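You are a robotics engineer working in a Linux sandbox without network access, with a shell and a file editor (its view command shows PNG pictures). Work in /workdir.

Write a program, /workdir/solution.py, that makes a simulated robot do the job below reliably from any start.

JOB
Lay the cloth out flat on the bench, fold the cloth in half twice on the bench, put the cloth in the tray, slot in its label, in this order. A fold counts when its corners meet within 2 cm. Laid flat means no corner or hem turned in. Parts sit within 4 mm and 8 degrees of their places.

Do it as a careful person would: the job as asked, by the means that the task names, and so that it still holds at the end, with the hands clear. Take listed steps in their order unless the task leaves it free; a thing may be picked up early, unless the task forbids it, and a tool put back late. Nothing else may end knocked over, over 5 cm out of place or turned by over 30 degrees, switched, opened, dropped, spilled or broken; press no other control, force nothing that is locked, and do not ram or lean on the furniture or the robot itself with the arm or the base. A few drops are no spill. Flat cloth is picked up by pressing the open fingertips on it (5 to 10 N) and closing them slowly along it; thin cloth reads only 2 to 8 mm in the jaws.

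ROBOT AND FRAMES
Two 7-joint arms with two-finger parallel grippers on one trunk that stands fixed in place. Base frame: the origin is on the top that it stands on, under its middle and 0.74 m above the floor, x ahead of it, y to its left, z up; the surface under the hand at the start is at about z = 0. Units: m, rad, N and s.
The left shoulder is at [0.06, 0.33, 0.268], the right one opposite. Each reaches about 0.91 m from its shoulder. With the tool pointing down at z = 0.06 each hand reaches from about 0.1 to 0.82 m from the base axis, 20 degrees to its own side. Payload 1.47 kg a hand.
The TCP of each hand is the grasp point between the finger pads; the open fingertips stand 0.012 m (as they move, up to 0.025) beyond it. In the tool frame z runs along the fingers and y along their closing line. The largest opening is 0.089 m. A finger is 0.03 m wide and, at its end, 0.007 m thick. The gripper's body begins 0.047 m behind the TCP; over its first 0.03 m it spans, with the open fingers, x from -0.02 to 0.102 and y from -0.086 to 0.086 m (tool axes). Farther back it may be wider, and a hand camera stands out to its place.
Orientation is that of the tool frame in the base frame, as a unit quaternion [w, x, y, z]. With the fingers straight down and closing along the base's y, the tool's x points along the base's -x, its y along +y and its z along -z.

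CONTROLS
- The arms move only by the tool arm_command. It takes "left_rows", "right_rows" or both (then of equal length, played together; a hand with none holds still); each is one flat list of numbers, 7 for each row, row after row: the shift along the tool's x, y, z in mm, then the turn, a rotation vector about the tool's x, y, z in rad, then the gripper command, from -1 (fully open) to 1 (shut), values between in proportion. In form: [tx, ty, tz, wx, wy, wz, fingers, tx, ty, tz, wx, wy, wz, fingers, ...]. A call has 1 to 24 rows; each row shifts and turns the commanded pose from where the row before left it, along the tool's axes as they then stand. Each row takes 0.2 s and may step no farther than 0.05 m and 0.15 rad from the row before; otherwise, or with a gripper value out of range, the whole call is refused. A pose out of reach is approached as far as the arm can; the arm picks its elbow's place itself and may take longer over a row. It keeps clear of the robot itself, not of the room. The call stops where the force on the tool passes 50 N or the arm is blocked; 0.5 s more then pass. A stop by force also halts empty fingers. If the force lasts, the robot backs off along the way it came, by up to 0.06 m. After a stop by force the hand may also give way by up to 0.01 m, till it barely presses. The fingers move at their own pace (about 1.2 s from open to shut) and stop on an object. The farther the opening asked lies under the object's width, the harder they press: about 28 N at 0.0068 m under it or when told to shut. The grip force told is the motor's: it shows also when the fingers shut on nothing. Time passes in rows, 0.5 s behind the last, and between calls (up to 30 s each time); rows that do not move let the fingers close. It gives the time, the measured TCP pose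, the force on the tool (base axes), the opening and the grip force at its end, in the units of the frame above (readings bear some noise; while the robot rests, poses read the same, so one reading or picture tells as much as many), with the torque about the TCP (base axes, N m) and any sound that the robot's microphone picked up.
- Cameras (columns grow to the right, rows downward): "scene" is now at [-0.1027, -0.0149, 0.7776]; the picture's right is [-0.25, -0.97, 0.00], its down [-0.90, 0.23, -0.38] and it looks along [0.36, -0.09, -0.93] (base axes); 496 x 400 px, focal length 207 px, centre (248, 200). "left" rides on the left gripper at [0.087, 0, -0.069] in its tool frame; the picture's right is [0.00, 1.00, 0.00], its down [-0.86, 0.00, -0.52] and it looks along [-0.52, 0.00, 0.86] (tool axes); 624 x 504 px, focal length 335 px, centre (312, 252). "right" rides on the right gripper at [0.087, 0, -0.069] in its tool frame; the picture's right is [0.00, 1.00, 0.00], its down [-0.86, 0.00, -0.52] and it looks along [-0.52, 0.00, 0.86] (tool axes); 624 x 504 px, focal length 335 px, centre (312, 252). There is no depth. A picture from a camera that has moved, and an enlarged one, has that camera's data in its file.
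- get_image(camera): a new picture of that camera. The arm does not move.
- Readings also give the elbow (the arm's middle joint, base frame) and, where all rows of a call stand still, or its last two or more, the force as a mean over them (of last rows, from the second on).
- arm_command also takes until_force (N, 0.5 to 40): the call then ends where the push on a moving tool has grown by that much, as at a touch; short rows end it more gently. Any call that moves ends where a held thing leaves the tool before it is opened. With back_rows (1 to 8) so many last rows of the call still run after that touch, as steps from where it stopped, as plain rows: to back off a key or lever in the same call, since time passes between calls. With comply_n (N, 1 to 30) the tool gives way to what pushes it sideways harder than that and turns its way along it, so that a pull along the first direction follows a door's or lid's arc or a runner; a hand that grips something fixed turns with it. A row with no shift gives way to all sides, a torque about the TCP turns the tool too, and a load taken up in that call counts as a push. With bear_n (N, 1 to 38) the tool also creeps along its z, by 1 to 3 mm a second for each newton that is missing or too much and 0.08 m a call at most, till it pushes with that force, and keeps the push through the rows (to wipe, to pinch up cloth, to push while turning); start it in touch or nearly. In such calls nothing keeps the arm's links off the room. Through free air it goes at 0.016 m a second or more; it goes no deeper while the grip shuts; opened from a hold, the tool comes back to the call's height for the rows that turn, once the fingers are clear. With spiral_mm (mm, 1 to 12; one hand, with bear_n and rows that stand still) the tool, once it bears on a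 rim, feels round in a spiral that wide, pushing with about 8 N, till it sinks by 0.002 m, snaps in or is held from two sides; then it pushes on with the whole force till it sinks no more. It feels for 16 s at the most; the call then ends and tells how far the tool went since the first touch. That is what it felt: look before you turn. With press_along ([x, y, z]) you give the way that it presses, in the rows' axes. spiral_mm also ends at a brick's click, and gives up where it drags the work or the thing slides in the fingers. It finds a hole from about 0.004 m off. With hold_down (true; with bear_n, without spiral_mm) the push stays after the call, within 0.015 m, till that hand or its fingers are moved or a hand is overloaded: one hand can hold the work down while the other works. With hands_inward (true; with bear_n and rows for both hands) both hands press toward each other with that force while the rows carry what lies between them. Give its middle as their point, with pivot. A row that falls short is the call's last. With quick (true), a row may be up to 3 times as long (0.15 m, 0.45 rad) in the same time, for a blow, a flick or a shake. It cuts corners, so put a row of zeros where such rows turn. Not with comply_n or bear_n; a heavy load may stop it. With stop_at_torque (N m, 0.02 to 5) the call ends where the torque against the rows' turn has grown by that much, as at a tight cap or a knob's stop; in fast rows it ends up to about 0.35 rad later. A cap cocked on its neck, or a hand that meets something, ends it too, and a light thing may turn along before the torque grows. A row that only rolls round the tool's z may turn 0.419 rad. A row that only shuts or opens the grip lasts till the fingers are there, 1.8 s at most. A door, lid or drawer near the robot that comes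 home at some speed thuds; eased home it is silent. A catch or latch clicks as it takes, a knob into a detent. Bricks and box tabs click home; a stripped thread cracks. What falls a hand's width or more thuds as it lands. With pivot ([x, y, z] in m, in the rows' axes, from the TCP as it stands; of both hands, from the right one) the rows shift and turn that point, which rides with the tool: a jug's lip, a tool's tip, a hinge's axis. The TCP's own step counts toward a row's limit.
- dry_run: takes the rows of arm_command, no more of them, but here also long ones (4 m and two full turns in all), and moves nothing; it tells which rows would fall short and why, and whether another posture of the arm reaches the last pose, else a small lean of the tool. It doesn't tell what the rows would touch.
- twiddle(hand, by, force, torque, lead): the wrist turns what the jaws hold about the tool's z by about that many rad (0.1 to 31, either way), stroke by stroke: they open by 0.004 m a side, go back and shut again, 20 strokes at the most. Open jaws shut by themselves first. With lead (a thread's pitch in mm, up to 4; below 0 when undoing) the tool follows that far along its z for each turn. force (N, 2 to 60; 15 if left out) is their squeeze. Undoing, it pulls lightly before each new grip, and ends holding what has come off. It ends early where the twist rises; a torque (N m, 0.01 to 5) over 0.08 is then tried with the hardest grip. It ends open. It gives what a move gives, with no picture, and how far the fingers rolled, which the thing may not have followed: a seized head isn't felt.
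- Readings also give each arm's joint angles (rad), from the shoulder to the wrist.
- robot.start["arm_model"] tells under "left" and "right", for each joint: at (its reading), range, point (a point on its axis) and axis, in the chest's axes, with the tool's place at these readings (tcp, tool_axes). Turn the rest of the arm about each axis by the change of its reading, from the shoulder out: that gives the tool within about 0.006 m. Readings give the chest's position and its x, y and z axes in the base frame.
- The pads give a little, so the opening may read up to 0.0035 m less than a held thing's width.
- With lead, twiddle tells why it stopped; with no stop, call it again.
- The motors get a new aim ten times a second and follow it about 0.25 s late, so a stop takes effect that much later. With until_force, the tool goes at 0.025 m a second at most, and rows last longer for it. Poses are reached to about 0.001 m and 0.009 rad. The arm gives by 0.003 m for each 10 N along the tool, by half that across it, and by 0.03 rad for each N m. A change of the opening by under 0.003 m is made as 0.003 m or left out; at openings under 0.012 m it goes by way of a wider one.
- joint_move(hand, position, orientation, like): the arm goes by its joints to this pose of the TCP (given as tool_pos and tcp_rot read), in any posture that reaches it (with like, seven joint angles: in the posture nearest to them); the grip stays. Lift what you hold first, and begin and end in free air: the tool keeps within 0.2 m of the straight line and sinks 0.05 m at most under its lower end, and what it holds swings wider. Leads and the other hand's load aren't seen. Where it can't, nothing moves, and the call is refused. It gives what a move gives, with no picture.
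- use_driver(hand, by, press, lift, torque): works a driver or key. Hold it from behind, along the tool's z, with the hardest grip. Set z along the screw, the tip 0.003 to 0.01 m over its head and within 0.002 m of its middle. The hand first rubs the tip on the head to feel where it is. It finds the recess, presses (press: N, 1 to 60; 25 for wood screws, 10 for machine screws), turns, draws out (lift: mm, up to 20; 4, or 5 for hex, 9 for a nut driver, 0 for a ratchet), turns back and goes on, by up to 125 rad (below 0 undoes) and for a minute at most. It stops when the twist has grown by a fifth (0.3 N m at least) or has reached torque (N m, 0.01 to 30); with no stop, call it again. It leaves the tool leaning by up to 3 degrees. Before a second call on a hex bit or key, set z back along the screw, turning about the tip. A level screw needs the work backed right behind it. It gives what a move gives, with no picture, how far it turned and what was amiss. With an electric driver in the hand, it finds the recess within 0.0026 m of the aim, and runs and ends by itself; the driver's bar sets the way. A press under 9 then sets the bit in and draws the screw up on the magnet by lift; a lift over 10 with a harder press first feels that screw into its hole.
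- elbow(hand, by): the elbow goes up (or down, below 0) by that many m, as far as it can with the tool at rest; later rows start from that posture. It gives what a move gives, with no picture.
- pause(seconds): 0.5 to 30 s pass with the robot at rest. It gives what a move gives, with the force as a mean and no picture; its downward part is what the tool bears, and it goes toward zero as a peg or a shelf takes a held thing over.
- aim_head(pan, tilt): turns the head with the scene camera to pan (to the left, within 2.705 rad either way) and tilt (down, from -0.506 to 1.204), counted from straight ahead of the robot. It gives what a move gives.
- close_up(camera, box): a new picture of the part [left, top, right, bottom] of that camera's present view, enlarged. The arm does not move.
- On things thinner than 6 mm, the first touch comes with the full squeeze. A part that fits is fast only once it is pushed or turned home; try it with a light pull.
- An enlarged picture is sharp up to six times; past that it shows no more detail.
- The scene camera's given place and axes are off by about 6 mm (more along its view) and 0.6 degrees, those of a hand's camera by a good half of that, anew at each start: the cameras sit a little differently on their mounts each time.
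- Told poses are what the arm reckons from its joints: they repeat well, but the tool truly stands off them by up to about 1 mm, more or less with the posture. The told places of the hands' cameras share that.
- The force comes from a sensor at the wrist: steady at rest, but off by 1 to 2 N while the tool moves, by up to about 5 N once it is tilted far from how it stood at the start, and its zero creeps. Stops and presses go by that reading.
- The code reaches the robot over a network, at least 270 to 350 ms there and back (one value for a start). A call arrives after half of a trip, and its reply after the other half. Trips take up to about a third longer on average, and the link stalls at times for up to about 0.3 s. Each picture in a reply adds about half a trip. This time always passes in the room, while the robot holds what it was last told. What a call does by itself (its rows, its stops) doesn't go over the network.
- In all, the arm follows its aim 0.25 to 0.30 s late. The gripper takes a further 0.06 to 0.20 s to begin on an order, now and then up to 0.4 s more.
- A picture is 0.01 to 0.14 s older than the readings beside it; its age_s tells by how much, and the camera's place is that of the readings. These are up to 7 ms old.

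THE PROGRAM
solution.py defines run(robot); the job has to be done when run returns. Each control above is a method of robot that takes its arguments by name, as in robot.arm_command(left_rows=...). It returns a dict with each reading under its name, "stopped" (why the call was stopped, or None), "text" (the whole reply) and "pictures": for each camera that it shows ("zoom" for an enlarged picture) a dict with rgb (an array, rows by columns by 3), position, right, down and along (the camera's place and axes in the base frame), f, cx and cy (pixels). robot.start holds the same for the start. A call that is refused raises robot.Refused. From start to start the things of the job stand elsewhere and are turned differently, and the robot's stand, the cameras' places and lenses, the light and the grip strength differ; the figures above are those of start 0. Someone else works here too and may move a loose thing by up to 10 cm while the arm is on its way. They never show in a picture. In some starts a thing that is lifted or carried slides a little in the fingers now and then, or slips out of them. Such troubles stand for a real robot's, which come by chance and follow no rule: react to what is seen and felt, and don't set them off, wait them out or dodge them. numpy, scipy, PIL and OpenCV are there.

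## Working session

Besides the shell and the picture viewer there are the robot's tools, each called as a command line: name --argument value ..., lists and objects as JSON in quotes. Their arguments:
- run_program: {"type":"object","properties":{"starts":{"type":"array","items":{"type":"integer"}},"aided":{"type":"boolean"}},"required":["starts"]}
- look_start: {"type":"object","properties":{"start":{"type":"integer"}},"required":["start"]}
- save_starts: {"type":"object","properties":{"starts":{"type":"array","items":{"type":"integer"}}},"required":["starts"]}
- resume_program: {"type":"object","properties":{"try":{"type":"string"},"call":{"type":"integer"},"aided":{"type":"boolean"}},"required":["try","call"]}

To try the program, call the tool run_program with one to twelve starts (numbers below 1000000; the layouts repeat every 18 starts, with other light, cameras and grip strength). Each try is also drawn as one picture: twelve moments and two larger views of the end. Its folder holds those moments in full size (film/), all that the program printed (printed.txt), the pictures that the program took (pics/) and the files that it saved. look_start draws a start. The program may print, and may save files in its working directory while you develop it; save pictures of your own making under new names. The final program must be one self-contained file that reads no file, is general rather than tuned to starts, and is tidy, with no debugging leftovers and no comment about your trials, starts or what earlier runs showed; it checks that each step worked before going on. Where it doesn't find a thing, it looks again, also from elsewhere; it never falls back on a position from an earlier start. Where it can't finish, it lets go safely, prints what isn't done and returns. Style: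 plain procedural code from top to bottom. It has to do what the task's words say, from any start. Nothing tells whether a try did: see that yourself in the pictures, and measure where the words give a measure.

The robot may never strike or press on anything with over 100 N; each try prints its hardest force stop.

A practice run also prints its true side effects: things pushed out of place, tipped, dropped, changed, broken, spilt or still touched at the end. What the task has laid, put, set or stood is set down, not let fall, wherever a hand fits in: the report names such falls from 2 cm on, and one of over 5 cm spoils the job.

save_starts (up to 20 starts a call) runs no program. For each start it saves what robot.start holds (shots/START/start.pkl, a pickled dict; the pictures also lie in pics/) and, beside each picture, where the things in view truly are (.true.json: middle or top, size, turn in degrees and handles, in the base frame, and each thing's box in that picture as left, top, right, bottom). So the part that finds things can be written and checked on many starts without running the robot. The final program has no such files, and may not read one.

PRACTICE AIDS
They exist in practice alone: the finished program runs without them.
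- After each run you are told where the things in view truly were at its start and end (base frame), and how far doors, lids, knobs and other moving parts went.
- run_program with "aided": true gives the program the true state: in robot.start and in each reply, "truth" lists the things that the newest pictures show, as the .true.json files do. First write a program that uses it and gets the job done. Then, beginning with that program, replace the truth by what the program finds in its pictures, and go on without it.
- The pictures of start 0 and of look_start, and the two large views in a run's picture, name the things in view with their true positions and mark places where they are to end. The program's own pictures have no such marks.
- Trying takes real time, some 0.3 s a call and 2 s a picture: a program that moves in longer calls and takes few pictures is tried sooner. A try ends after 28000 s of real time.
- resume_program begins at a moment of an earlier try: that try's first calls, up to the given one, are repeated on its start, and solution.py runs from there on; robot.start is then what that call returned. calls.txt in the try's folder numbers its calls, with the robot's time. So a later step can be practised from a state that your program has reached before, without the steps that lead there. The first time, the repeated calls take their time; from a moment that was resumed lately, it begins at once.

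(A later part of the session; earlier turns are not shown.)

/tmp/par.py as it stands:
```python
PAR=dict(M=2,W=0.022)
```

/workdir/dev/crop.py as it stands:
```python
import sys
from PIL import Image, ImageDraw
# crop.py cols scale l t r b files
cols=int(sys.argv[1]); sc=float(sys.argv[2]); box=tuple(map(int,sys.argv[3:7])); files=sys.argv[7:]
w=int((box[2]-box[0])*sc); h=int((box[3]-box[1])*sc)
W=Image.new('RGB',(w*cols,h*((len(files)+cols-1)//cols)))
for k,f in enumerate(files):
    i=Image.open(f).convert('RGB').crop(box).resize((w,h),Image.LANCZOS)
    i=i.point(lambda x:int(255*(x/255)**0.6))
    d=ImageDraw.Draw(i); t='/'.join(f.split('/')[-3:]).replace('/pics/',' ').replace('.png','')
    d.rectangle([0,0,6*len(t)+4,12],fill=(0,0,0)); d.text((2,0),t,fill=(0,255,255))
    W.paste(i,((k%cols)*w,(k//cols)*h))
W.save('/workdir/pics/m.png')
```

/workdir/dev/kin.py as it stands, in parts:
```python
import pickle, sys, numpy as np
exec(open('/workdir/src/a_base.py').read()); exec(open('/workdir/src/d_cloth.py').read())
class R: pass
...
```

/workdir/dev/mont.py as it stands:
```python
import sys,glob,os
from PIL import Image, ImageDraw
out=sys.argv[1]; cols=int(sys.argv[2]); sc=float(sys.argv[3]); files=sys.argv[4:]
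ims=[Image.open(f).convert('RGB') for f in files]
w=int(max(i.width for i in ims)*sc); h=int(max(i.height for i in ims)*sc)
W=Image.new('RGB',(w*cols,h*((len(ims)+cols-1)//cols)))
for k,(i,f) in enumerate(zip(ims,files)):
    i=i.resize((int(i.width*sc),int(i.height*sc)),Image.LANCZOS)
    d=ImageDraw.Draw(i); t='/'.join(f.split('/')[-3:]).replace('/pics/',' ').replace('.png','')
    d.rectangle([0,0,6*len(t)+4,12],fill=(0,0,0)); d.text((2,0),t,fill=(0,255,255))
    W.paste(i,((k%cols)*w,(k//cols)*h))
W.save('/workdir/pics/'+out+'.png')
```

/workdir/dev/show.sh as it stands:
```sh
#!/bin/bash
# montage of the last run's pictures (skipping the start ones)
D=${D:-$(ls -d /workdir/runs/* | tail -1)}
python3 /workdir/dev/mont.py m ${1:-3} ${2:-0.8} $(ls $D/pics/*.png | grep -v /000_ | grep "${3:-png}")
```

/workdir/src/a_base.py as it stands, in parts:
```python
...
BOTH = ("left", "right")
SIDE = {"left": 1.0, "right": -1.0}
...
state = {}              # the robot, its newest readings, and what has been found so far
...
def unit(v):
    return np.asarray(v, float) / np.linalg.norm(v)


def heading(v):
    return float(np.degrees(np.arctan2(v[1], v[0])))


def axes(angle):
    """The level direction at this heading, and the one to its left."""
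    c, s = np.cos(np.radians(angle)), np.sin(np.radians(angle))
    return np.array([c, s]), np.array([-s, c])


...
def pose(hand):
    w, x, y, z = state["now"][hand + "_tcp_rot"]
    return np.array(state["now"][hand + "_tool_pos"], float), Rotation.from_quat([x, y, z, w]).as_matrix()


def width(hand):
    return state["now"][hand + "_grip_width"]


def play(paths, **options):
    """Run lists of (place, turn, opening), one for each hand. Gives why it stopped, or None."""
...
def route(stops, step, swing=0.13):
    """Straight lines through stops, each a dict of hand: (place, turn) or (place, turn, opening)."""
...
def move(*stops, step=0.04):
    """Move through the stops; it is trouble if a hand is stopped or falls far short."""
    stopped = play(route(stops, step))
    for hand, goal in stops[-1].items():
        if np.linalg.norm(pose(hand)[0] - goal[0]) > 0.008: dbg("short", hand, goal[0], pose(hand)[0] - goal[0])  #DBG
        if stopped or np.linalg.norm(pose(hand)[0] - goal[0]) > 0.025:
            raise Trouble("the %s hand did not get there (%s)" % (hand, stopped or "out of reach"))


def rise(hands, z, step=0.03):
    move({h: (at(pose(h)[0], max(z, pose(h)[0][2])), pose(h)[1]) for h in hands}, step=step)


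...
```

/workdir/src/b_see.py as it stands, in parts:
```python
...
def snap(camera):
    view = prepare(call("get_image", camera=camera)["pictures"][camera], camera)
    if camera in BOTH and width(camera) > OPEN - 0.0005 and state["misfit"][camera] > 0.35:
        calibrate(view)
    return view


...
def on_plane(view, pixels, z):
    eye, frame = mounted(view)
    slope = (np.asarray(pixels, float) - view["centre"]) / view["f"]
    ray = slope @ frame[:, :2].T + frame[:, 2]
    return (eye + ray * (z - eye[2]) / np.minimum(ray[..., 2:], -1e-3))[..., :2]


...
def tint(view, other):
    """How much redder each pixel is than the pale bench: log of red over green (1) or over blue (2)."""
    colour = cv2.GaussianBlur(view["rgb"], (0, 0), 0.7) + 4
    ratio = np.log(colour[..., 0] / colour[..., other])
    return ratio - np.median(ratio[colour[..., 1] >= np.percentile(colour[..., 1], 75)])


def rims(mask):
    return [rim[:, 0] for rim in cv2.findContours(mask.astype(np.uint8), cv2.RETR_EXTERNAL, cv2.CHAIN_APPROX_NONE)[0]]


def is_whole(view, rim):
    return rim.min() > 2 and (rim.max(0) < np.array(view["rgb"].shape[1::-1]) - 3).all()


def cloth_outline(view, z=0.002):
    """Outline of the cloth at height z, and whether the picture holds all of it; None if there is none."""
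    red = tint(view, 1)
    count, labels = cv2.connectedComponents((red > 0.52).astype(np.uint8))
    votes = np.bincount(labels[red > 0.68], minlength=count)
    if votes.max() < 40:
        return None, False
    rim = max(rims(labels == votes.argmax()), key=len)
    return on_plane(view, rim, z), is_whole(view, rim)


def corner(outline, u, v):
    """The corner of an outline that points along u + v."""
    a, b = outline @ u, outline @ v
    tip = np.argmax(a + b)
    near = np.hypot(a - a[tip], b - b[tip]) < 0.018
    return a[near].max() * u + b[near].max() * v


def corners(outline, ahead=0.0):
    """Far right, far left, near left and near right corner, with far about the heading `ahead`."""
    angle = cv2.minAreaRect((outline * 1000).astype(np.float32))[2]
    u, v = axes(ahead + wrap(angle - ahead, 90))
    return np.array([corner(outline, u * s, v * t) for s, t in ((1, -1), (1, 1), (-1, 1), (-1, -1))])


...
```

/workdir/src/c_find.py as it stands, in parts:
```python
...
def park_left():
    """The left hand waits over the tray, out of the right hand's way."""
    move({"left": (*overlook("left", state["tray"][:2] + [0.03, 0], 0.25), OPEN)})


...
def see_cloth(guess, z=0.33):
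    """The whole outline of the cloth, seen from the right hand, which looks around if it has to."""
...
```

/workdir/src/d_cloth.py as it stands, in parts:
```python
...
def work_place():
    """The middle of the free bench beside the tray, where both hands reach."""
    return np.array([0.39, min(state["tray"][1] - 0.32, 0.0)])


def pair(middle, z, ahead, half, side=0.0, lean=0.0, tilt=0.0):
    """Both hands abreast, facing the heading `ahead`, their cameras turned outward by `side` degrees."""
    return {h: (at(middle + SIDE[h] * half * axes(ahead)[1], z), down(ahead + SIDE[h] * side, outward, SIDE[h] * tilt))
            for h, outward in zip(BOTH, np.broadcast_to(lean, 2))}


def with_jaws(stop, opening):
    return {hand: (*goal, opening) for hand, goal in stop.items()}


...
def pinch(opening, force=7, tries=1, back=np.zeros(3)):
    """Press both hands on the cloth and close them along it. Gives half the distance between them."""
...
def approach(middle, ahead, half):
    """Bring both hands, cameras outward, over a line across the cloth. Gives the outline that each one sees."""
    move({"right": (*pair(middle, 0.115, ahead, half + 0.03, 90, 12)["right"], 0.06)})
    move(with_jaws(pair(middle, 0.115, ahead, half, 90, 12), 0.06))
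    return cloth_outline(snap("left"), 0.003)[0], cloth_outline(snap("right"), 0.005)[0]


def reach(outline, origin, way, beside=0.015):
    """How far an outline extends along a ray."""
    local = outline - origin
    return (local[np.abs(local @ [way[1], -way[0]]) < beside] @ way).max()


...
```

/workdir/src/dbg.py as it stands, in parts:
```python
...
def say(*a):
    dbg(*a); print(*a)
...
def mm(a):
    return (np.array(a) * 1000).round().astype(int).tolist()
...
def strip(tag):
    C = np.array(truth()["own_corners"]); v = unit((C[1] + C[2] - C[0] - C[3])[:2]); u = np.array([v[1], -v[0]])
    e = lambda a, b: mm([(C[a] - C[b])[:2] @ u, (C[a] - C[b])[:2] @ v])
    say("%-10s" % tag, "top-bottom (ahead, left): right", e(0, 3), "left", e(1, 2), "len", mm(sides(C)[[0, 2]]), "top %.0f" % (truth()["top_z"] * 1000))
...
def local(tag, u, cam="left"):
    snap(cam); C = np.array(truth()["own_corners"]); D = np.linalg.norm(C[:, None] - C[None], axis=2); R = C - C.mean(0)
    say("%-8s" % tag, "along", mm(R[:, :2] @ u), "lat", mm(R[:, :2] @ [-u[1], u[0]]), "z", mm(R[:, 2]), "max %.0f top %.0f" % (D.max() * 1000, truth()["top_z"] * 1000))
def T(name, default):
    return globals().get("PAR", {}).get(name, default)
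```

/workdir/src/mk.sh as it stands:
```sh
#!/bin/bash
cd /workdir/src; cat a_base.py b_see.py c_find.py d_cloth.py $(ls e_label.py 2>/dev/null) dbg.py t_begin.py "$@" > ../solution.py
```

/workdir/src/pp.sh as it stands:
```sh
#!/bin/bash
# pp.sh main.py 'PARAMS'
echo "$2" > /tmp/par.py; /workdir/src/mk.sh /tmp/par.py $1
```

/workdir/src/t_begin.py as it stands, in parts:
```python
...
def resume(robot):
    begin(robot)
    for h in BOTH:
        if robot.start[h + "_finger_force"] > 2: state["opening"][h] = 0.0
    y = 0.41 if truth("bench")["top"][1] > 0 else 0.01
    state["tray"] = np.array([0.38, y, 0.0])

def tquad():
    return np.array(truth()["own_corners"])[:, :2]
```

resume_program --try "100_start22" --call 58 --aided true

```text
start 22: the program ran to its end; ended at 141 s after 7 calls; force stops 0; side effects: cover cotton is still touched; picture: runs/107_start22/film.png
truly, at the start (base frame, m): cloth middle [0.213, -0.71, 0.006], its own corners [[0.334, -0.832, 0.003], [0.365, -0.625, 0.005], [0.075, -0.61, 0.001], [0.068, -0.747, 0.001]], 59% lying open; bench top [0.225, -0.22, 0.0], turned 90.0 degrees; tray top [0.38, 0.01, 0.014], turned 90.0 degrees; label card middle [0.55, -0.03, 0.035], turned 90.0 degrees; tray middle [0.38, 0.01, 0.037], turned 90.0 degrees; fabric project board middle [0.42, 0.01, 0.012], turned 90.0 degrees
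truly, at the end (base frame, m): cloth middle [0.416, -0.253, 0.104], its own corners [[0.422, -0.19, 0.032], [0.418, -0.19, 0.033], [0.418, -0.176, 0.027], [0.421, -0.193, 0.033]], 6% lying open; bench top [0.225, -0.22, 0.0], turned 90.0 degrees; tray top [0.38, 0.01, 0.014], turned 90.0 degrees; label card middle [0.55, -0.03, 0.035], turned 90.0 degrees; tray middle [0.38, 0.01, 0.037], turned 90.0 degrees; fabric project board middle [0.42, 0.01, 0.012], turned 90.0 degrees
w [10, 10] -> [4, 3]
hang     along [2, -2, -1, 1] lat [-3, -3, 11, -6] z [1, 1, -4, 2] max 18 top 182
```

```bash
cd /workdir; python3 - <<'E'
s=open('src/b_see.py').read()
old=s[s.index("def cloth_outline"):s.index("def corner(outline")]
new='''def cloth_outline(view, z=0.002):
    """Outline of the cloth at height z, and whether the picture holds all of it; None if there is none."""
    red = tint(view, 1)
    count, labels = cv2.connectedComponents((red > 0.52).astype(np.uint8))
    votes = np.bincount(labels[red > 0.68], minlength=count)
    if votes.max() < 40:
        return None, False
    rim = np.concatenate(rims((votes > 0.2 * votes.max())[labels]))
    return on_plane(view, rim, z), is_whole(view, rim)


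'''
s=s.replace(old,new)
open('src/b_see.py','w').write(s)
E
cat > src/t_u.py <<'E'

def legs():
    l, r = pose("left")[0], pose("right")[0]
    v = unit((l - r)[:2]); u = np.array([v[1], -v[0]]); out = []
    for h in BOTH:
        outline = cloth_outline(snap(h), 0.003)[0]
        far, near = (corner(outline, s * u, SIDE[h] * v) - pose(h)[0][:2] for s in (1, -1))
        out.append((mm([far @ u, near @ u]), mm([far @ v, near @ v])))
    C = tquad() - l[:2]
    say("z %d" % mm(l[2]), "left", *out[0], "right", *out[1], "true", mm(C @ u), mm(C @ v))

def run(robot):
    resume(robot)
    l, r = pose("left")[0], pose("right")[0]
    v = unit((l - r)[:2]); u = np.array([v[1], -v[0]]); ahead = heading(u)
    middle, half = (l + r)[:2] / 2, np.linalg.norm((l - r)[:2]) / 2 - 0.001
    L = (4, 11)
    for z in (0.035, 0.05, 0.065):
        move(pair(middle, z, ahead, half, 90, L), step=0.015)
        legs()
    move(pair(middle, 0.185, ahead, half, 90, L), step=0.015)
    local("hang", u)
E
src/pp.sh t_u.py 'PAR=dict()'
```

```text
(no output)
```

resume_program --try "097_start22" --call 58 --aided true

```text
start 22: the program ran to its end; ended at 134 s after 11 calls; force stops 0; side effects: cover cotton is still touched; picture: runs/108_start22/film.png
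truly, at the start (base frame, m): cloth middle [0.213, -0.71, 0.006], its own corners [[0.334, -0.832, 0.003], [0.365, -0.625, 0.005], [0.075, -0.61, 0.001], [0.068, -0.747, 0.001]], 59% lying open; bench top [0.225, -0.22, 0.0], turned 90.0 degrees; tray top [0.38, 0.01, 0.014], turned 90.0 degrees; label card middle [0.55, -0.03, 0.035], turned 90.0 degrees; tray middle [0.38, 0.01, 0.037], turned 90.0 degrees; fabric project board middle [0.42, 0.01, 0.012], turned 90.0 degrees
truly, at the end (base frame, m): cloth middle [0.41, -0.259, 0.113], its own corners [[0.426, -0.184, 0.037], [0.412, -0.221, 0.042], [0.414, -0.216, 0.025], [0.42, -0.186, 0.041]], 9% lying open; bench top [0.225, -0.22, 0.0], turned 90.0 degrees; tray top [0.38, 0.01, 0.014], turned 90.0 degrees; label card middle [0.55, -0.03, 0.035], turned 90.0 degrees; tray middle [0.38, 0.01, 0.037], turned 90.0 degrees; fabric project board middle [0.42, 0.01, 0.012], turned 90.0 degrees
z 28 left [119, -117] [13, 12] right [110, -111] [-21, -29] true [125, -124, -131, 117] [11, -2, 4, 5]
z 47 left [125, -125] [12, 3] right [123, -114] [-24, -39] true [122, -124, -131, 115] [8, -8, -3, 1]
z 65 left [113, -121] [18, 0] right [116, -113] [-24, -47] true [110, -117, -127, 103] [14, -10, -7, 8]
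hang     along [6, -7, -4, 6] lat [18, -19, -14, 15] z [1, 5, -12, 4] max 39 top 185
```

resume_program --try "102_start22" --call 57 --aided true

```text
start 22: the program ran to its end; ended at 143 s after 11 calls; force stops 0; side effects: cover cotton is still touched; picture: runs/109_start22/film.png
truly, at the start (base frame, m): cloth middle [0.213, -0.71, 0.006], its own corners [[0.334, -0.832, 0.003], [0.365, -0.625, 0.005], [0.075, -0.61, 0.001], [0.068, -0.747, 0.001]], 59% lying open; bench top [0.225, -0.22, 0.0], turned 90.0 degrees; tray top [0.38, 0.01, 0.014], turned 90.0 degrees; label card middle [0.55, -0.03, 0.035], turned 90.0 degrees; tray middle [0.38, 0.01, 0.037], turned 90.0 degrees; fabric project board middle [0.42, 0.01, 0.012], turned 90.0 degrees
truly, at the end (base frame, m): cloth middle [0.41, -0.254, 0.109], its own corners [[0.423, -0.184, 0.038], [0.406, -0.196, 0.042], [0.412, -0.184, 0.034], [0.422, -0.188, 0.04]], 8% lying open; bench top [0.225, -0.22, 0.0], turned 90.0 degrees; tray top [0.38, 0.01, 0.014], turned 90.0 degrees; label card middle [0.55, -0.03, 0.035], turned 90.0 degrees; tray middle [0.38, 0.01, 0.037], turned 90.0 degrees; fabric project board middle [0.42, 0.01, 0.012], turned 90.0 degrees
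z 27 left [117, -109] [16, 25] right [108, -114] [-22, -21] true [122, -117, -124, 116] [13, 14, 20, 6]
z 47 left [123, -117] [15, 24] right [123, -126] [-27, -22] true [120, -116, -122, 114] [11, 14, 20, 5]
z 65 left [112, -110] [20, 24] right [112, -135] [-27, -24] true [109, -109, -116, 105] [16, 14, 20, 10]
hang     along [8, -10, -4, 6] lat [4, -9, 4, 0] z [-1, 4, -4, 2] max 23 top 185
```

```bash
cd /workdir; D=runs/108_start22 dev/show.sh 4 0.55
```

```text
(no output)
```

View /workdir/pics/m.png

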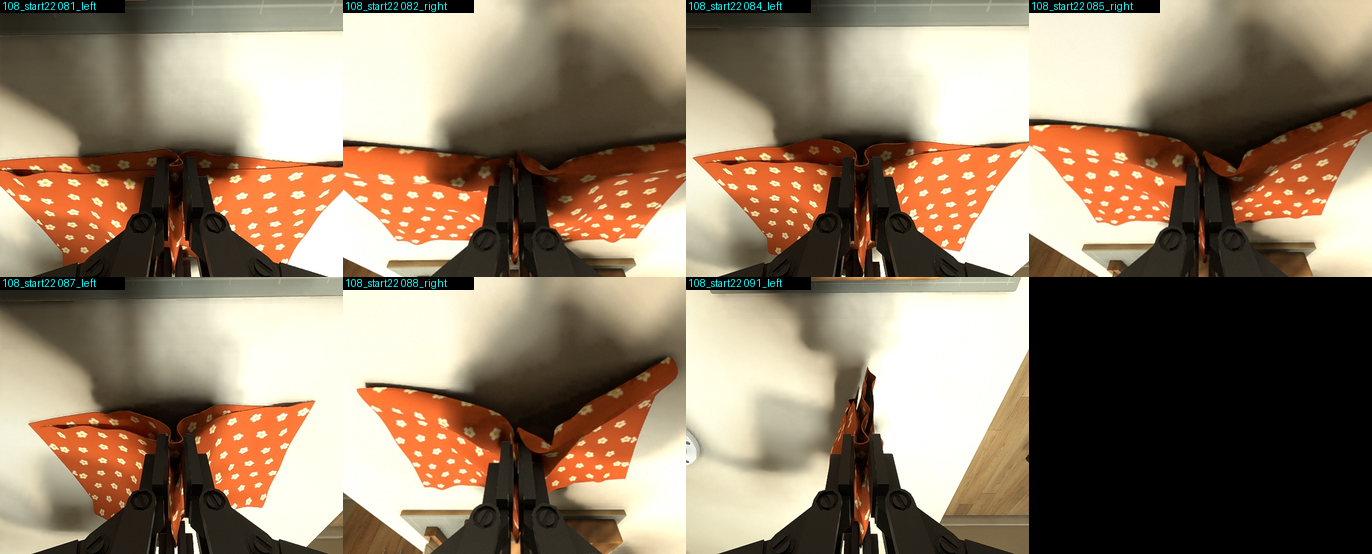

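```bash
cd /workdir; cat > src/t_u.py <<'E'

def legs(hands=("left",)):
    l, r = pose("left")[0], pose("right")[0]
    v = unit((l - r)[:2]); u = np.array([v[1], -v[0]]); out = []
    for h in hands:
        outline = cloth_outline(snap(h), 0.003)[0]
        far, near = (corner(outline, s * u, SIDE[h] * v) - pose(h)[0][:2] for s in (1, -1))
        out.append("z%d: %d %d" % (mm(l[2]), mm(far @ u + near @ u), mm((far - near) @ v)))
    C = tquad() - l[:2]
    return out[0] + " (%s %s)" % (mm([(C[0] + C[1]) @ u, (C[3] + C[2]) @ u]), mm([(C[0] - C[1]) @ v, (C[3] - C[2]) @ v]))

def run(robot):
    resume(robot)
    park_left(); snap("left")
    for SL, SR in T("AIMS", [(0, 0)]):
        outline = see_cloth(work_place() + [0.02, 0.06], 0.28)
        strip("strip")
        quad = corners(outline)
        ahead = heading(quad[1] - quad[2])
        u, v = axes(ahead)
        left, right = approach(quad.mean(0), ahead, 0.055)
        far, near = corner(left, u, v), corner(left, -u, v)
        ahead = heading(far - near)
        u, v = axes(ahead)
        origin = (far + near) / 2
        C = tquad(); mid = (C[0] + C[1]) / 2; cr = (corner(right, u, -v) + corner(right, -u, -v)) / 2
        ends = reach(left, origin, v) - T("INL", 0.022), T("INR", 0.016) - reach(right, origin, -v)
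        pl, pr = origin + ends[0] * v + SL * u / 1000, origin + ends[1] * v + SR * u / 1000
        middle, half, leans, ahead = (pl + pr) / 2, np.linalg.norm(pl - pr) / 2, (4, 11), heading(pl - pr) - 90
        move(with_jaws(pair(middle, 0.07, ahead, half, 90, leans), 0.056), pair(middle, 0.042, ahead, half, 90, leans), step=0.02)
        half = pinch(0.056, 12, 4) - 0.001
        ws = [[mm(width(h)) for h in BOTH]]
        for _ in range(2):
            jam = [h for h in BOTH if width(h) > 0.006]
            if jam:
                play({h: [(*pose(h), 0.022 * (h in jam))] * 4 + [(*pose(h), 0.0)] * 6 for h in BOTH}, bear_n=12)
                ws.append([mm(width(h)) for h in BOTH])
        txt = []
        for z in (0.065, 0.10):
            move(pair(middle, z, ahead, half, 90, leans), step=0.015)
            txt.append(legs())
        say("S", SL, SR, "aim", mm((origin - mid) @ u), "cr", mm((cr - origin) @ u), "w", ws, *txt)
        if T("HANG", 1):
            move(pair(middle, 0.18, ahead, half, 90, leans), step=0.015)
            local("  hang", axes(ahead)[0])
        move(pair(middle, 0.032, ahead, half, 90, leans), step=0.012)
        play({h: [(*pose(h), w) for w in (0, 0, 0, 0.015, 0.03, 0.045, 0.06, 0.075, 0.075)] for h in BOTH}, bear_n=7)
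        rise(BOTH, 0.1, 0.015)
        park_left()
    see_cloth(work_place() + [0.02, 0.06], 0.28)
    strip("strip")
E
src/pp.sh t_u.py 'PAR=dict(AIMS=[(0,0),(0,4),(0,-4)])'
```

```text
(no output)
```

resume_program --try "056_start22" --call 51 --aided true

```text
start 22: the program crashed; ended at 156 s after 23 calls; force stops 0; side effects: none; picture: runs/110_start22/film.png
truly, at the start (base frame, m): cloth middle [0.213, -0.71, 0.006], its own corners [[0.334, -0.832, 0.003], [0.365, -0.625, 0.005], [0.075, -0.61, 0.001], [0.068, -0.747, 0.001]], 59% lying open; bench top [0.225, -0.22, 0.0], turned 90.0 degrees; tray top [0.38, 0.01, 0.014], turned 90.0 degrees; label card middle [0.55, -0.03, 0.035], turned 90.0 degrees; tray middle [0.38, 0.01, 0.037], turned 90.0 degrees; fabric project board middle [0.42, 0.01, 0.012], turned 90.0 degrees
truly, at the end (base frame, m): cloth middle [0.418, -0.257, 0.007], its own corners [[0.442, -0.193, 0.001], [0.411, -0.189, 0.001], [0.434, -0.205, 0.001], [0.436, -0.21, 0.0]], 26% lying open; bench top [0.225, -0.22, 0.0], turned 90.0 degrees; tray top [0.38, 0.01, 0.014], turned 90.0 degrees; label card middle [0.55, -0.03, 0.035], turned 90.0 degrees; fabric project board middle [0.42, 0.01, 0.012], turned 90.0 degrees; tray middle [0.38, 0.01, 0.037], turned 90.0 degrees
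strip      top-bottom (ahead, left): right [7, -7] left [-3, -1] len [293, 287] top 13
S 0 0 aim 2 cr -1 w [[4, 3]] z55: 1 -1 ([-1, -9] [3, -13]) z101: -4 -4 ([-7, -13] [1, -15])
  hang   along [0, -1, -2, 3] lat [4, -1, 6, -10] z [2, 0, -4, 1] max 17 top 178
Traceback (most recent call last):
  File "solution.py", line 794, in run
    rise(BOTH, 0.1, 0.015)
    ~~~~^^^^^^^^^^^^^^^^^^
  File "solution.py", line 127, in rise
    move({h: (at(pose(h)[0], max(z, pose(h)[0][2])), pose(h)[1]) for h in hands}, step=step)
    ~~~~^^^^^^^^^^^^^^^^^^^^^^^^^^^^^^^^^^^^^^^^^^^^^^^^^^^^^^^^^^^^^^^^^^^^^^^^^^^^^^^^^^^^
  File "solution.py", line 123, in move
    raise Trouble("the %s hand did not get there (%s)" % (hand, stopped or "out of reach"))
<run_path>.Trouble: the left hand did not get there (stopped in row 4 (right hand): the held thing left the tool; the commanded pose is now the measured one)
```

View /workdir/runs/110_start22/film.png

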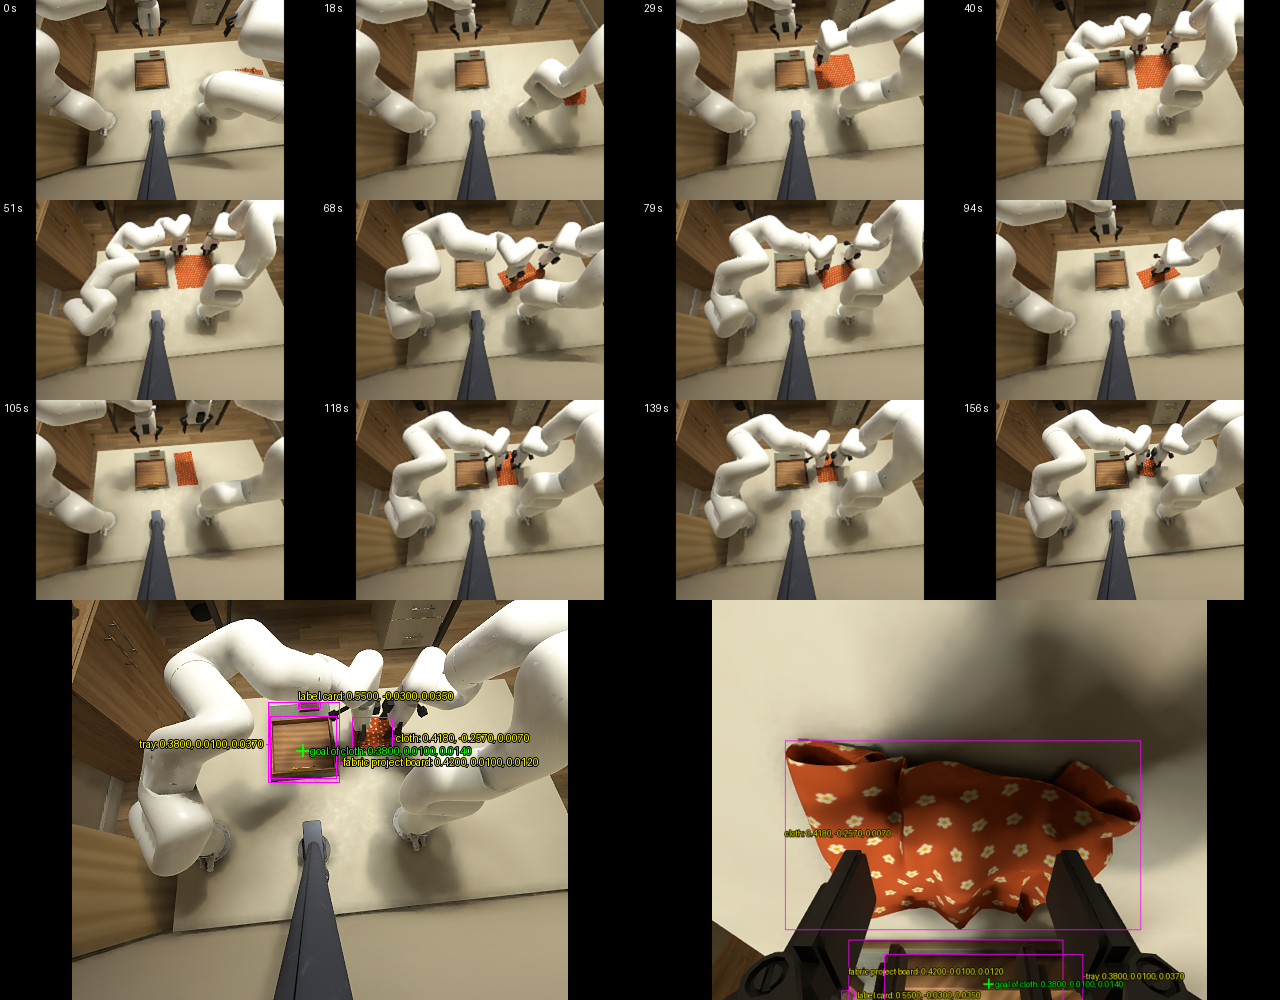

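```bash
cd /workdir; python3 - <<'E'
s=open('src/a_base.py').read()
s=s.replace('''    stopped = play(route(stops, step))
    for hand, goal in stops[-1].items():''','''    stopped = play(route(stops, step))
    if stopped and "left the tool" in stopped and all(state["opening"][hand] > 0 for hand in stops[0]):
        stopped = play(route(stops[-1:], step))
    for hand, goal in stops[-1].items():''')
open('src/a_base.py','w').write(s)
s=open('src/t_u.py').read()
s=s.replace('for SL, SR in T("AIMS", [(0, 0)]):','for k, (SL, SR) in enumerate(T("AIMS", [(0, 0)])):')
s=s.replace('''        if T("HANG", 1):
            move(pair(middle, 0.18, ahead, half, 90, leans), step=0.015)
            local("  hang", axes(ahead)[0])
''','''        if k == len(T("AIMS", 0)) - 1:
            move(pair(middle, 0.18, ahead, half, 90, leans), step=0.015)
            local("  hang", axes(ahead)[0])
            return
''')
s=s.replace("for z in (0.065, 0.10):",'for z in T("ZS", (0.065, 0.09)):')
open('src/t_u.py','w').write(s)
E
src/pp.sh t_u.py 'PAR=dict(AIMS=[(0,0),(0,4),(0,-4),(-3,-3),(0,0)])'
```

```text
(no output)
```

resume_program --try "056_start22" --call 51 --aided true

```text
start 22: the program ran to its end; ended at 346 s after 107 calls; force stops 0; side effects: cover cotton is still touched; picture: runs/111_start22/film.png
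truly, at the start (base frame, m): cloth middle [0.213, -0.71, 0.006], its own corners [[0.334, -0.832, 0.003], [0.365, -0.625, 0.005], [0.075, -0.61, 0.001], [0.068, -0.747, 0.001]], 59% lying open; bench top [0.225, -0.22, 0.0], turned 90.0 degrees; tray top [0.38, 0.01, 0.014], turned 90.0 degrees; label card middle [0.55, -0.03, 0.035], turned 90.0 degrees; tray middle [0.38, 0.01, 0.037], turned 90.0 degrees; fabric project board middle [0.42, 0.01, 0.012], turned 90.0 degrees
truly, at the end (base frame, m): cloth middle [0.427, -0.251, 0.116], its own corners [[0.451, -0.182, 0.075], [0.43, -0.182, 0.033], [0.447, -0.162, 0.117], [0.449, -0.188, 0.072]], 10% lying open; bench top [0.225, -0.22, 0.0], turned 90.0 degrees; tray top [0.38, 0.01, 0.014], turned 90.0 degrees; label card middle [0.55, -0.03, 0.035], turned 90.0 degrees; tray middle [0.38, 0.01, 0.037], turned 90.0 degrees; fabric project board middle [0.42, 0.01, 0.012], turned 90.0 degrees
strip      top-bottom (ahead, left): right [7, -7] left [-3, -1] len [293, 287] top 13
S 0 0 aim 2 cr -1 w [[3, 3]] z55: -1 0 ([-3, -10] [5, -11]) z90: -4 -1 ([-7, -13] [4, -11])
strip      top-bottom (ahead, left): right [10, -4] left [-20, 18] len [235, 213] top 19
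S 0 4 aim 10 cr -9 w [[10, 4], [8, 4], [4, 4]] z54: -8 -19 ([-26, -12] [-2, -31]) z90: -16 -19 ([-35, -21] [1, -30])
strip      top-bottom (ahead, left): right [11, -4] left [-23, 25] len [232, 203] top 23
S 0 -4 aim 14 cr -9 w [[4, 3]] z54: -2 2 ([-32, -10] [29, -8]) z91: -19 11 ([-27, 1] [11, -23])
strip      top-bottom (ahead, left): right [9, -3] left [-31, 54] len [225, 169] top 23
S -3 -3 aim 3 cr -9 w [[4, 6]] z56: 19 -20 ([17, 83] [-22, -47]) z90: 15 -30 ([15, 79] [-30, -42])
strip      top-bottom (ahead, left): right [9, -1] left [-16, 70] len [203, 131] top 25
S 0 0 aim 1 cr -14 w [[8, 4], [7, 4], [7, 4]] z54: -17 1 ([-21, 58] [0, -23]) z90: -30 2 ([-37, 33] [3, -26])
  hang   along [7, -13, -1, 7] lat [-2, -7, 17, -8] z [1, -41, 43, -2] max 88 top 179
```

resume_program --try "096_start3" --call 47 --aided true

```text
start 3: the program ran to its end; ended at 357 s after 110 calls; force stops 0; side effects: cover cotton is still touched; picture: runs/112_start3/film.png
truly, at the start (base frame, m): cloth middle [0.294, -0.287, 0.006], its own corners [[0.414, -0.409, 0.003], [0.447, -0.204, 0.005], [0.156, -0.186, 0.001], [0.148, -0.324, 0.001]], 60% lying open; bench top [0.225, 0.18, 0.0], turned 90.0 degrees; tray top [0.38, 0.41, 0.014], turned 90.0 degrees; label card middle [0.55, 0.37, 0.035], turned 90.0 degrees; tray middle [0.38, 0.41, 0.037], turned 90.0 degrees; fabric project board middle [0.42, 0.41, 0.012], turned 90.0 degrees
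truly, at the end (base frame, m): cloth middle [0.421, 0.064, 0.128], its own corners [[0.44, 0.145, 0.083], [0.439, 0.138, 0.088], [0.43, 0.148, 0.156], [0.436, 0.131, 0.079]], 8% lying open; bench top [0.225, 0.18, 0.0], turned 90.0 degrees; tray top [0.38, 0.41, 0.014], turned 90.0 degrees; label card middle [0.55, 0.37, 0.035], turned 90.0 degrees; tray middle [0.38, 0.41, 0.037], turned 90.0 degrees; fabric project board middle [0.42, 0.41, 0.012], turned 90.0 degrees
strip      top-bottom (ahead, left): right [3, -5] left [-3, -6] len [289, 290] top 13
S 0 0 aim -2 cr 3 w [[3, 3]] z59: -9 5 ([-3, -14] [9, 4]) z90: -8 5 ([-2, -13] [9, 2])
strip      top-bottom (ahead, left): right [4, -4] left [-8, 0] len [223, 220] top 18
S 0 4 aim 1 cr -2 w [[3, 4]] z60: 18 -24 ([17, 16] [-16, -26]) z90: 4 -18 ([2, 0] [-9, -18])
strip      top-bottom (ahead, left): right [0, -4] left [-14, 9] len [235, 222] top 16
S 0 -4 aim 2 cr -2 w [[10, 3], [10, 3], [10, 3]] z59: 8 6 ([4, 8] [22, 6]) z90: -2 11 ([-6, 0] [26, 10])
strip      top-bottom (ahead, left): right [1, -5] left [-21, 44] len [227, 178] top 18
S -3 -3 aim 1 cr -8 w [[4, 4]] z58: 23 -6 ([25, 72] [-10, -24]) z90: 26 -9 ([28, 76] [-12, -16])
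strip      top-bottom (ahead, left): right [-1, -2] left [-10, 58] len [166, 105] top 31
S 0 0 aim 1 cr -7 w [[7, 6], [8, 6], [8, 6]] z59: 8 1 ([7, 46] [-1, -4]) z90: 5 4 ([2, 7] [-1, -7])
  hang   along [3, 3, -6, 0] lat [5, -2, 7, -10] z [-18, -13, 55, -22] max 79 top 189
```

```bash
cd /workdir; ls runs/111_start22/pics | grep png | head -16 | tr '\n' ' '; ls runs/112_start3/pics | grep png | head -16 | tr '\n' ' '; python3 dev/mont.py m 3 0.7 $(ls runs/111_start22/pics/*.png | sed -n 5,9p) $(ls runs/112_start3/pics/*.png | sed -n 7,7p)
```

```text
068_right.png 070_left.png 072_right.png 076_left.png 077_right.png 088_left.png 090_left.png 099_right.png 102_left.png 103_right.png 115_left.png 117_left.png 124_right.png 128_left.png 129_right.png 141_left.png 062_right.png 064_left.png 066_right.png 070_left.png 071_right.png 083_left.png 085_left.png 093_right.png 096_left.png 098_right.png 109_left.png 111_left.png 118_right.png 122_left.png 123_right.png 136_left.png 
```

View /workdir/pics/m.png

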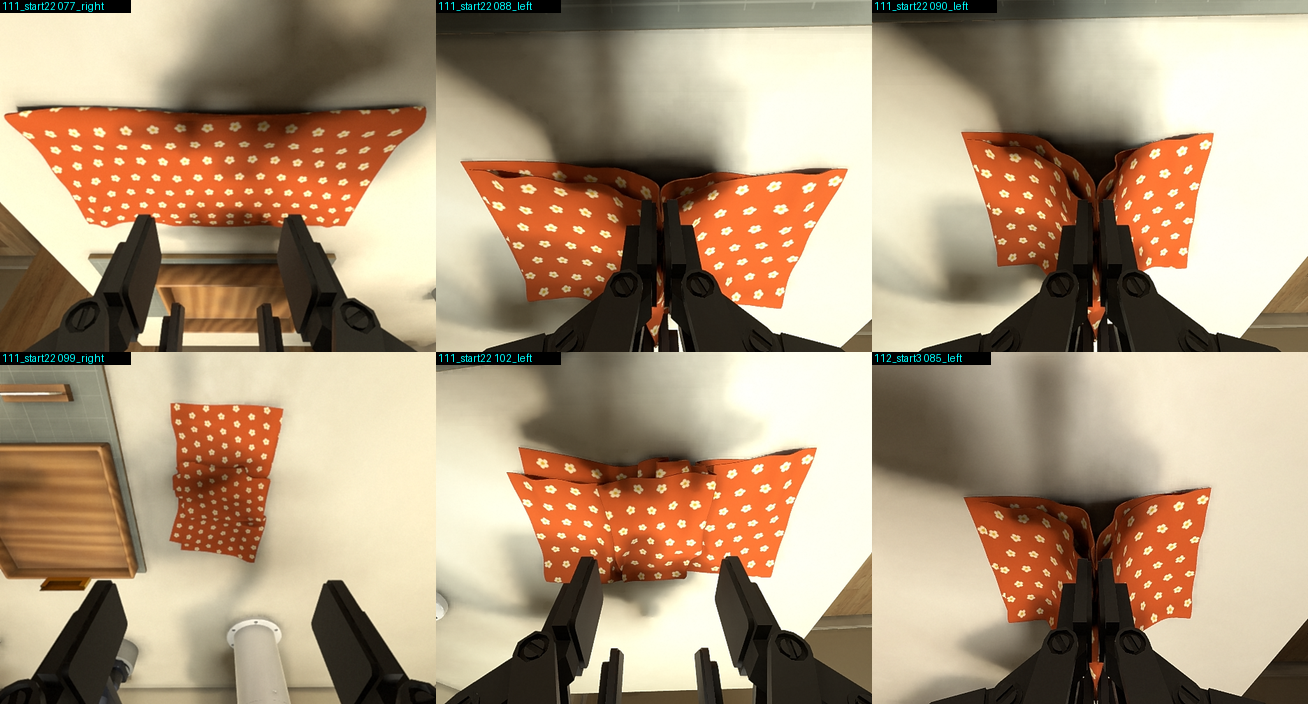

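```bash
cd /workdir; python3 - <<'E'
s=open('src/t_u.py').read()
s=s.replace('for z in T("ZS", (0.065, 0.09)):','txt.append(legs())\n        for z in T("ZS", ()):')
s=s.replace('        move(pair(middle, 0.032, ahead, half, 90, leans), step=0.012)\n','        if T("ZS", ()): move(pair(middle, 0.032, ahead, half, 90, leans), step=0.012)\n')
s=s.replace("(0, 0, 0, 0.015, 0.03, 0.045, 0.06, 0.075, 0.075)","(0, 0.012, 0.024, 0.036, 0.048, 0.06, 0.068, 0.068)").replace("bear_n=7)","bear_n=T('FO', 10))")
open('src/t_u.py','w').write(s)
E
src/pp.sh t_u.py 'PAR=dict(AIMS=[(0,0),(0,4),(0,-4),(3,3),(-3,-3),(0,0)])'
```

```text
(no output)
```

resume_program --try "096_start22" --call 46 --aided true

```text
start 22: the program ran to its end; ended at 378 s after 107 calls; force stops 0; side effects: cover cotton is still touched; picture: runs/113_start22/film.png
truly, at the start (base frame, m): cloth middle [0.213, -0.71, 0.006], its own corners [[0.334, -0.832, 0.003], [0.365, -0.625, 0.005], [0.075, -0.61, 0.001], [0.068, -0.747, 0.001]], 59% lying open; bench top [0.225, -0.22, 0.0], turned 90.0 degrees; tray top [0.38, 0.01, 0.014], turned 90.0 degrees; label card middle [0.55, -0.03, 0.035], turned 90.0 degrees; tray middle [0.38, 0.01, 0.037], turned 90.0 degrees; fabric project board middle [0.42, 0.01, 0.012], turned 90.0 degrees
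truly, at the end (base frame, m): cloth middle [0.404, -0.257, 0.099], its own corners [[0.423, -0.194, 0.025], [0.4, -0.194, 0.034], [0.401, -0.192, 0.019], [0.407, -0.194, 0.022]], 7% lying open; bench top [0.225, -0.22, 0.0], turned 90.0 degrees; tray top [0.38, 0.01, 0.014], turned 90.0 degrees; label card middle [0.55, -0.03, 0.035], turned 90.0 degrees; tray middle [0.38, 0.01, 0.037], turned 90.0 degrees; fabric project board middle [0.42, 0.01, 0.012], turned 90.0 degrees
strip      top-bottom (ahead, left): right [6, -9] left [-4, -4] len [294, 289] top 13
S 0 0 aim 0 cr -3 w [[8, 3], [3, 3]] z28: 3 -10 ([1, -10] [0, -13])
strip      top-bottom (ahead, left): right [8, -6] left [-6, -6] len [289, 289] top 16
S 0 4 aim -1 cr -3 w [[4, 4]] z27: 5 -14 ([3, -7] [-4, -19])
strip      top-bottom (ahead, left): right [9, -5] left [-7, -6] len [288, 289] top 17
S 0 -4 aim -1 cr -2 w [[3, 5]] z28: -4 4 ([2, -8] [23, 4])
strip      top-bottom (ahead, left): right [8, -4] left [-11, -5] len [285, 286] top 14
S 3 3 aim 0 cr -3 w [[3, 4]] z28: 1 -8 ([1, -8] [9, -10])
strip      top-bottom (ahead, left): right [8, -3] left [-11, -5] len [286, 288] top 15
S -3 -3 aim 0 cr -1 w [[3, 4]] z28: -1 -2 ([10, -3] [12, -2])
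strip      top-bottom (ahead, left): right [7, -3] left [-7, -10] len [283, 290] top 22
S 0 0 aim -2 cr 0 w [[4, 4]] z27: 1 -3 ([10, -3] [7, -5])
  hang   along [14, -7, -7, -1] lat [0, -1, 1, -1] z [0, 9, -6, -3] max 23 top 178
```

resume_program --try "096_start3" --call 47 --aided true

```text
start 3: the program ran to its end; ended at 394 s after 110 calls; force stops 0; side effects: cover cotton is still touched; picture: runs/114_start3/film.png
truly, at the start (base frame, m): cloth middle [0.294, -0.287, 0.006], its own corners [[0.414, -0.409, 0.003], [0.447, -0.204, 0.005], [0.156, -0.186, 0.001], [0.148, -0.324, 0.001]], 60% lying open; bench top [0.225, 0.18, 0.0], turned 90.0 degrees; tray top [0.38, 0.41, 0.014], turned 90.0 degrees; label card middle [0.55, 0.37, 0.035], turned 90.0 degrees; tray middle [0.38, 0.41, 0.037], turned 90.0 degrees; fabric project board middle [0.42, 0.41, 0.012], turned 90.0 degrees
truly, at the end (base frame, m): cloth middle [0.401, 0.065, 0.095], its own corners [[0.406, 0.134, 0.03], [0.392, 0.14, 0.041], [0.393, 0.136, 0.019], [0.403, 0.136, 0.028]], 6% lying open; bench top [0.225, 0.18, 0.0], turned 90.0 degrees; tray top [0.38, 0.41, 0.014], turned 90.0 degrees; label card middle [0.55, 0.37, 0.035], turned 90.0 degrees; tray middle [0.38, 0.41, 0.037], turned 90.0 degrees; fabric project board middle [0.42, 0.41, 0.012], turned 90.0 degrees
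strip      top-bottom (ahead, left): right [3, -5] left [-3, -6] len [289, 290] top 13
S 0 0 aim -2 cr 3 w [[8, 9], [8, 6], [8, 6]] z27: -5 1 ([-2, -11] [9, 4])
strip      top-bottom (ahead, left): right [3, -3] left [-4, -6] len [285, 288] top 14
S 0 4 aim -2 cr 0 w [[4, 4]] z27: 3 -8 ([1, -8] [0, -7])
strip      top-bottom (ahead, left): right [1, -3] left [-5, -8] len [286, 291] top 12
S 0 -4 aim -2 cr 3 w [[4, 3]] z27: -7 10 ([-1, -10] [22, 14])
strip      top-bottom (ahead, left): right [2, -2] left [-6, -9] len [283, 290] top 14
S 3 3 aim -3 cr 3 w [[3, 6], [3, 6]] z27: -2 -6 ([5, -8] [4, -5])
strip      top-bottom (ahead, left): right [2, -2] left [-8, -10] len [279, 287] top 13
S -3 -3 aim -4 cr 3 w [[4, 8], [4, 3]] z27: -5 6 ([8, -3] [17, 9])
strip      top-bottom (ahead, left): right [2, -1] left [-7, -9] len [281, 289] top 14
S 0 0 aim -3 cr 3 w [[4, 3]] z27: -2 -7 ([10, -1] [2, -6])
  hang   along [5, -5, -3, 2] lat [-3, 4, 0, -1] z [0, 12, -10, -1] max 22 top 174
```

```bash
cd /workdir; python3 dev/crop.py 3 1.35 150 180 474 420 runs/108_start22/pics/08[258]_right.png $(ls runs/109_start22/pics/*_right.png | tail -3)
```

```text
(no output)
```

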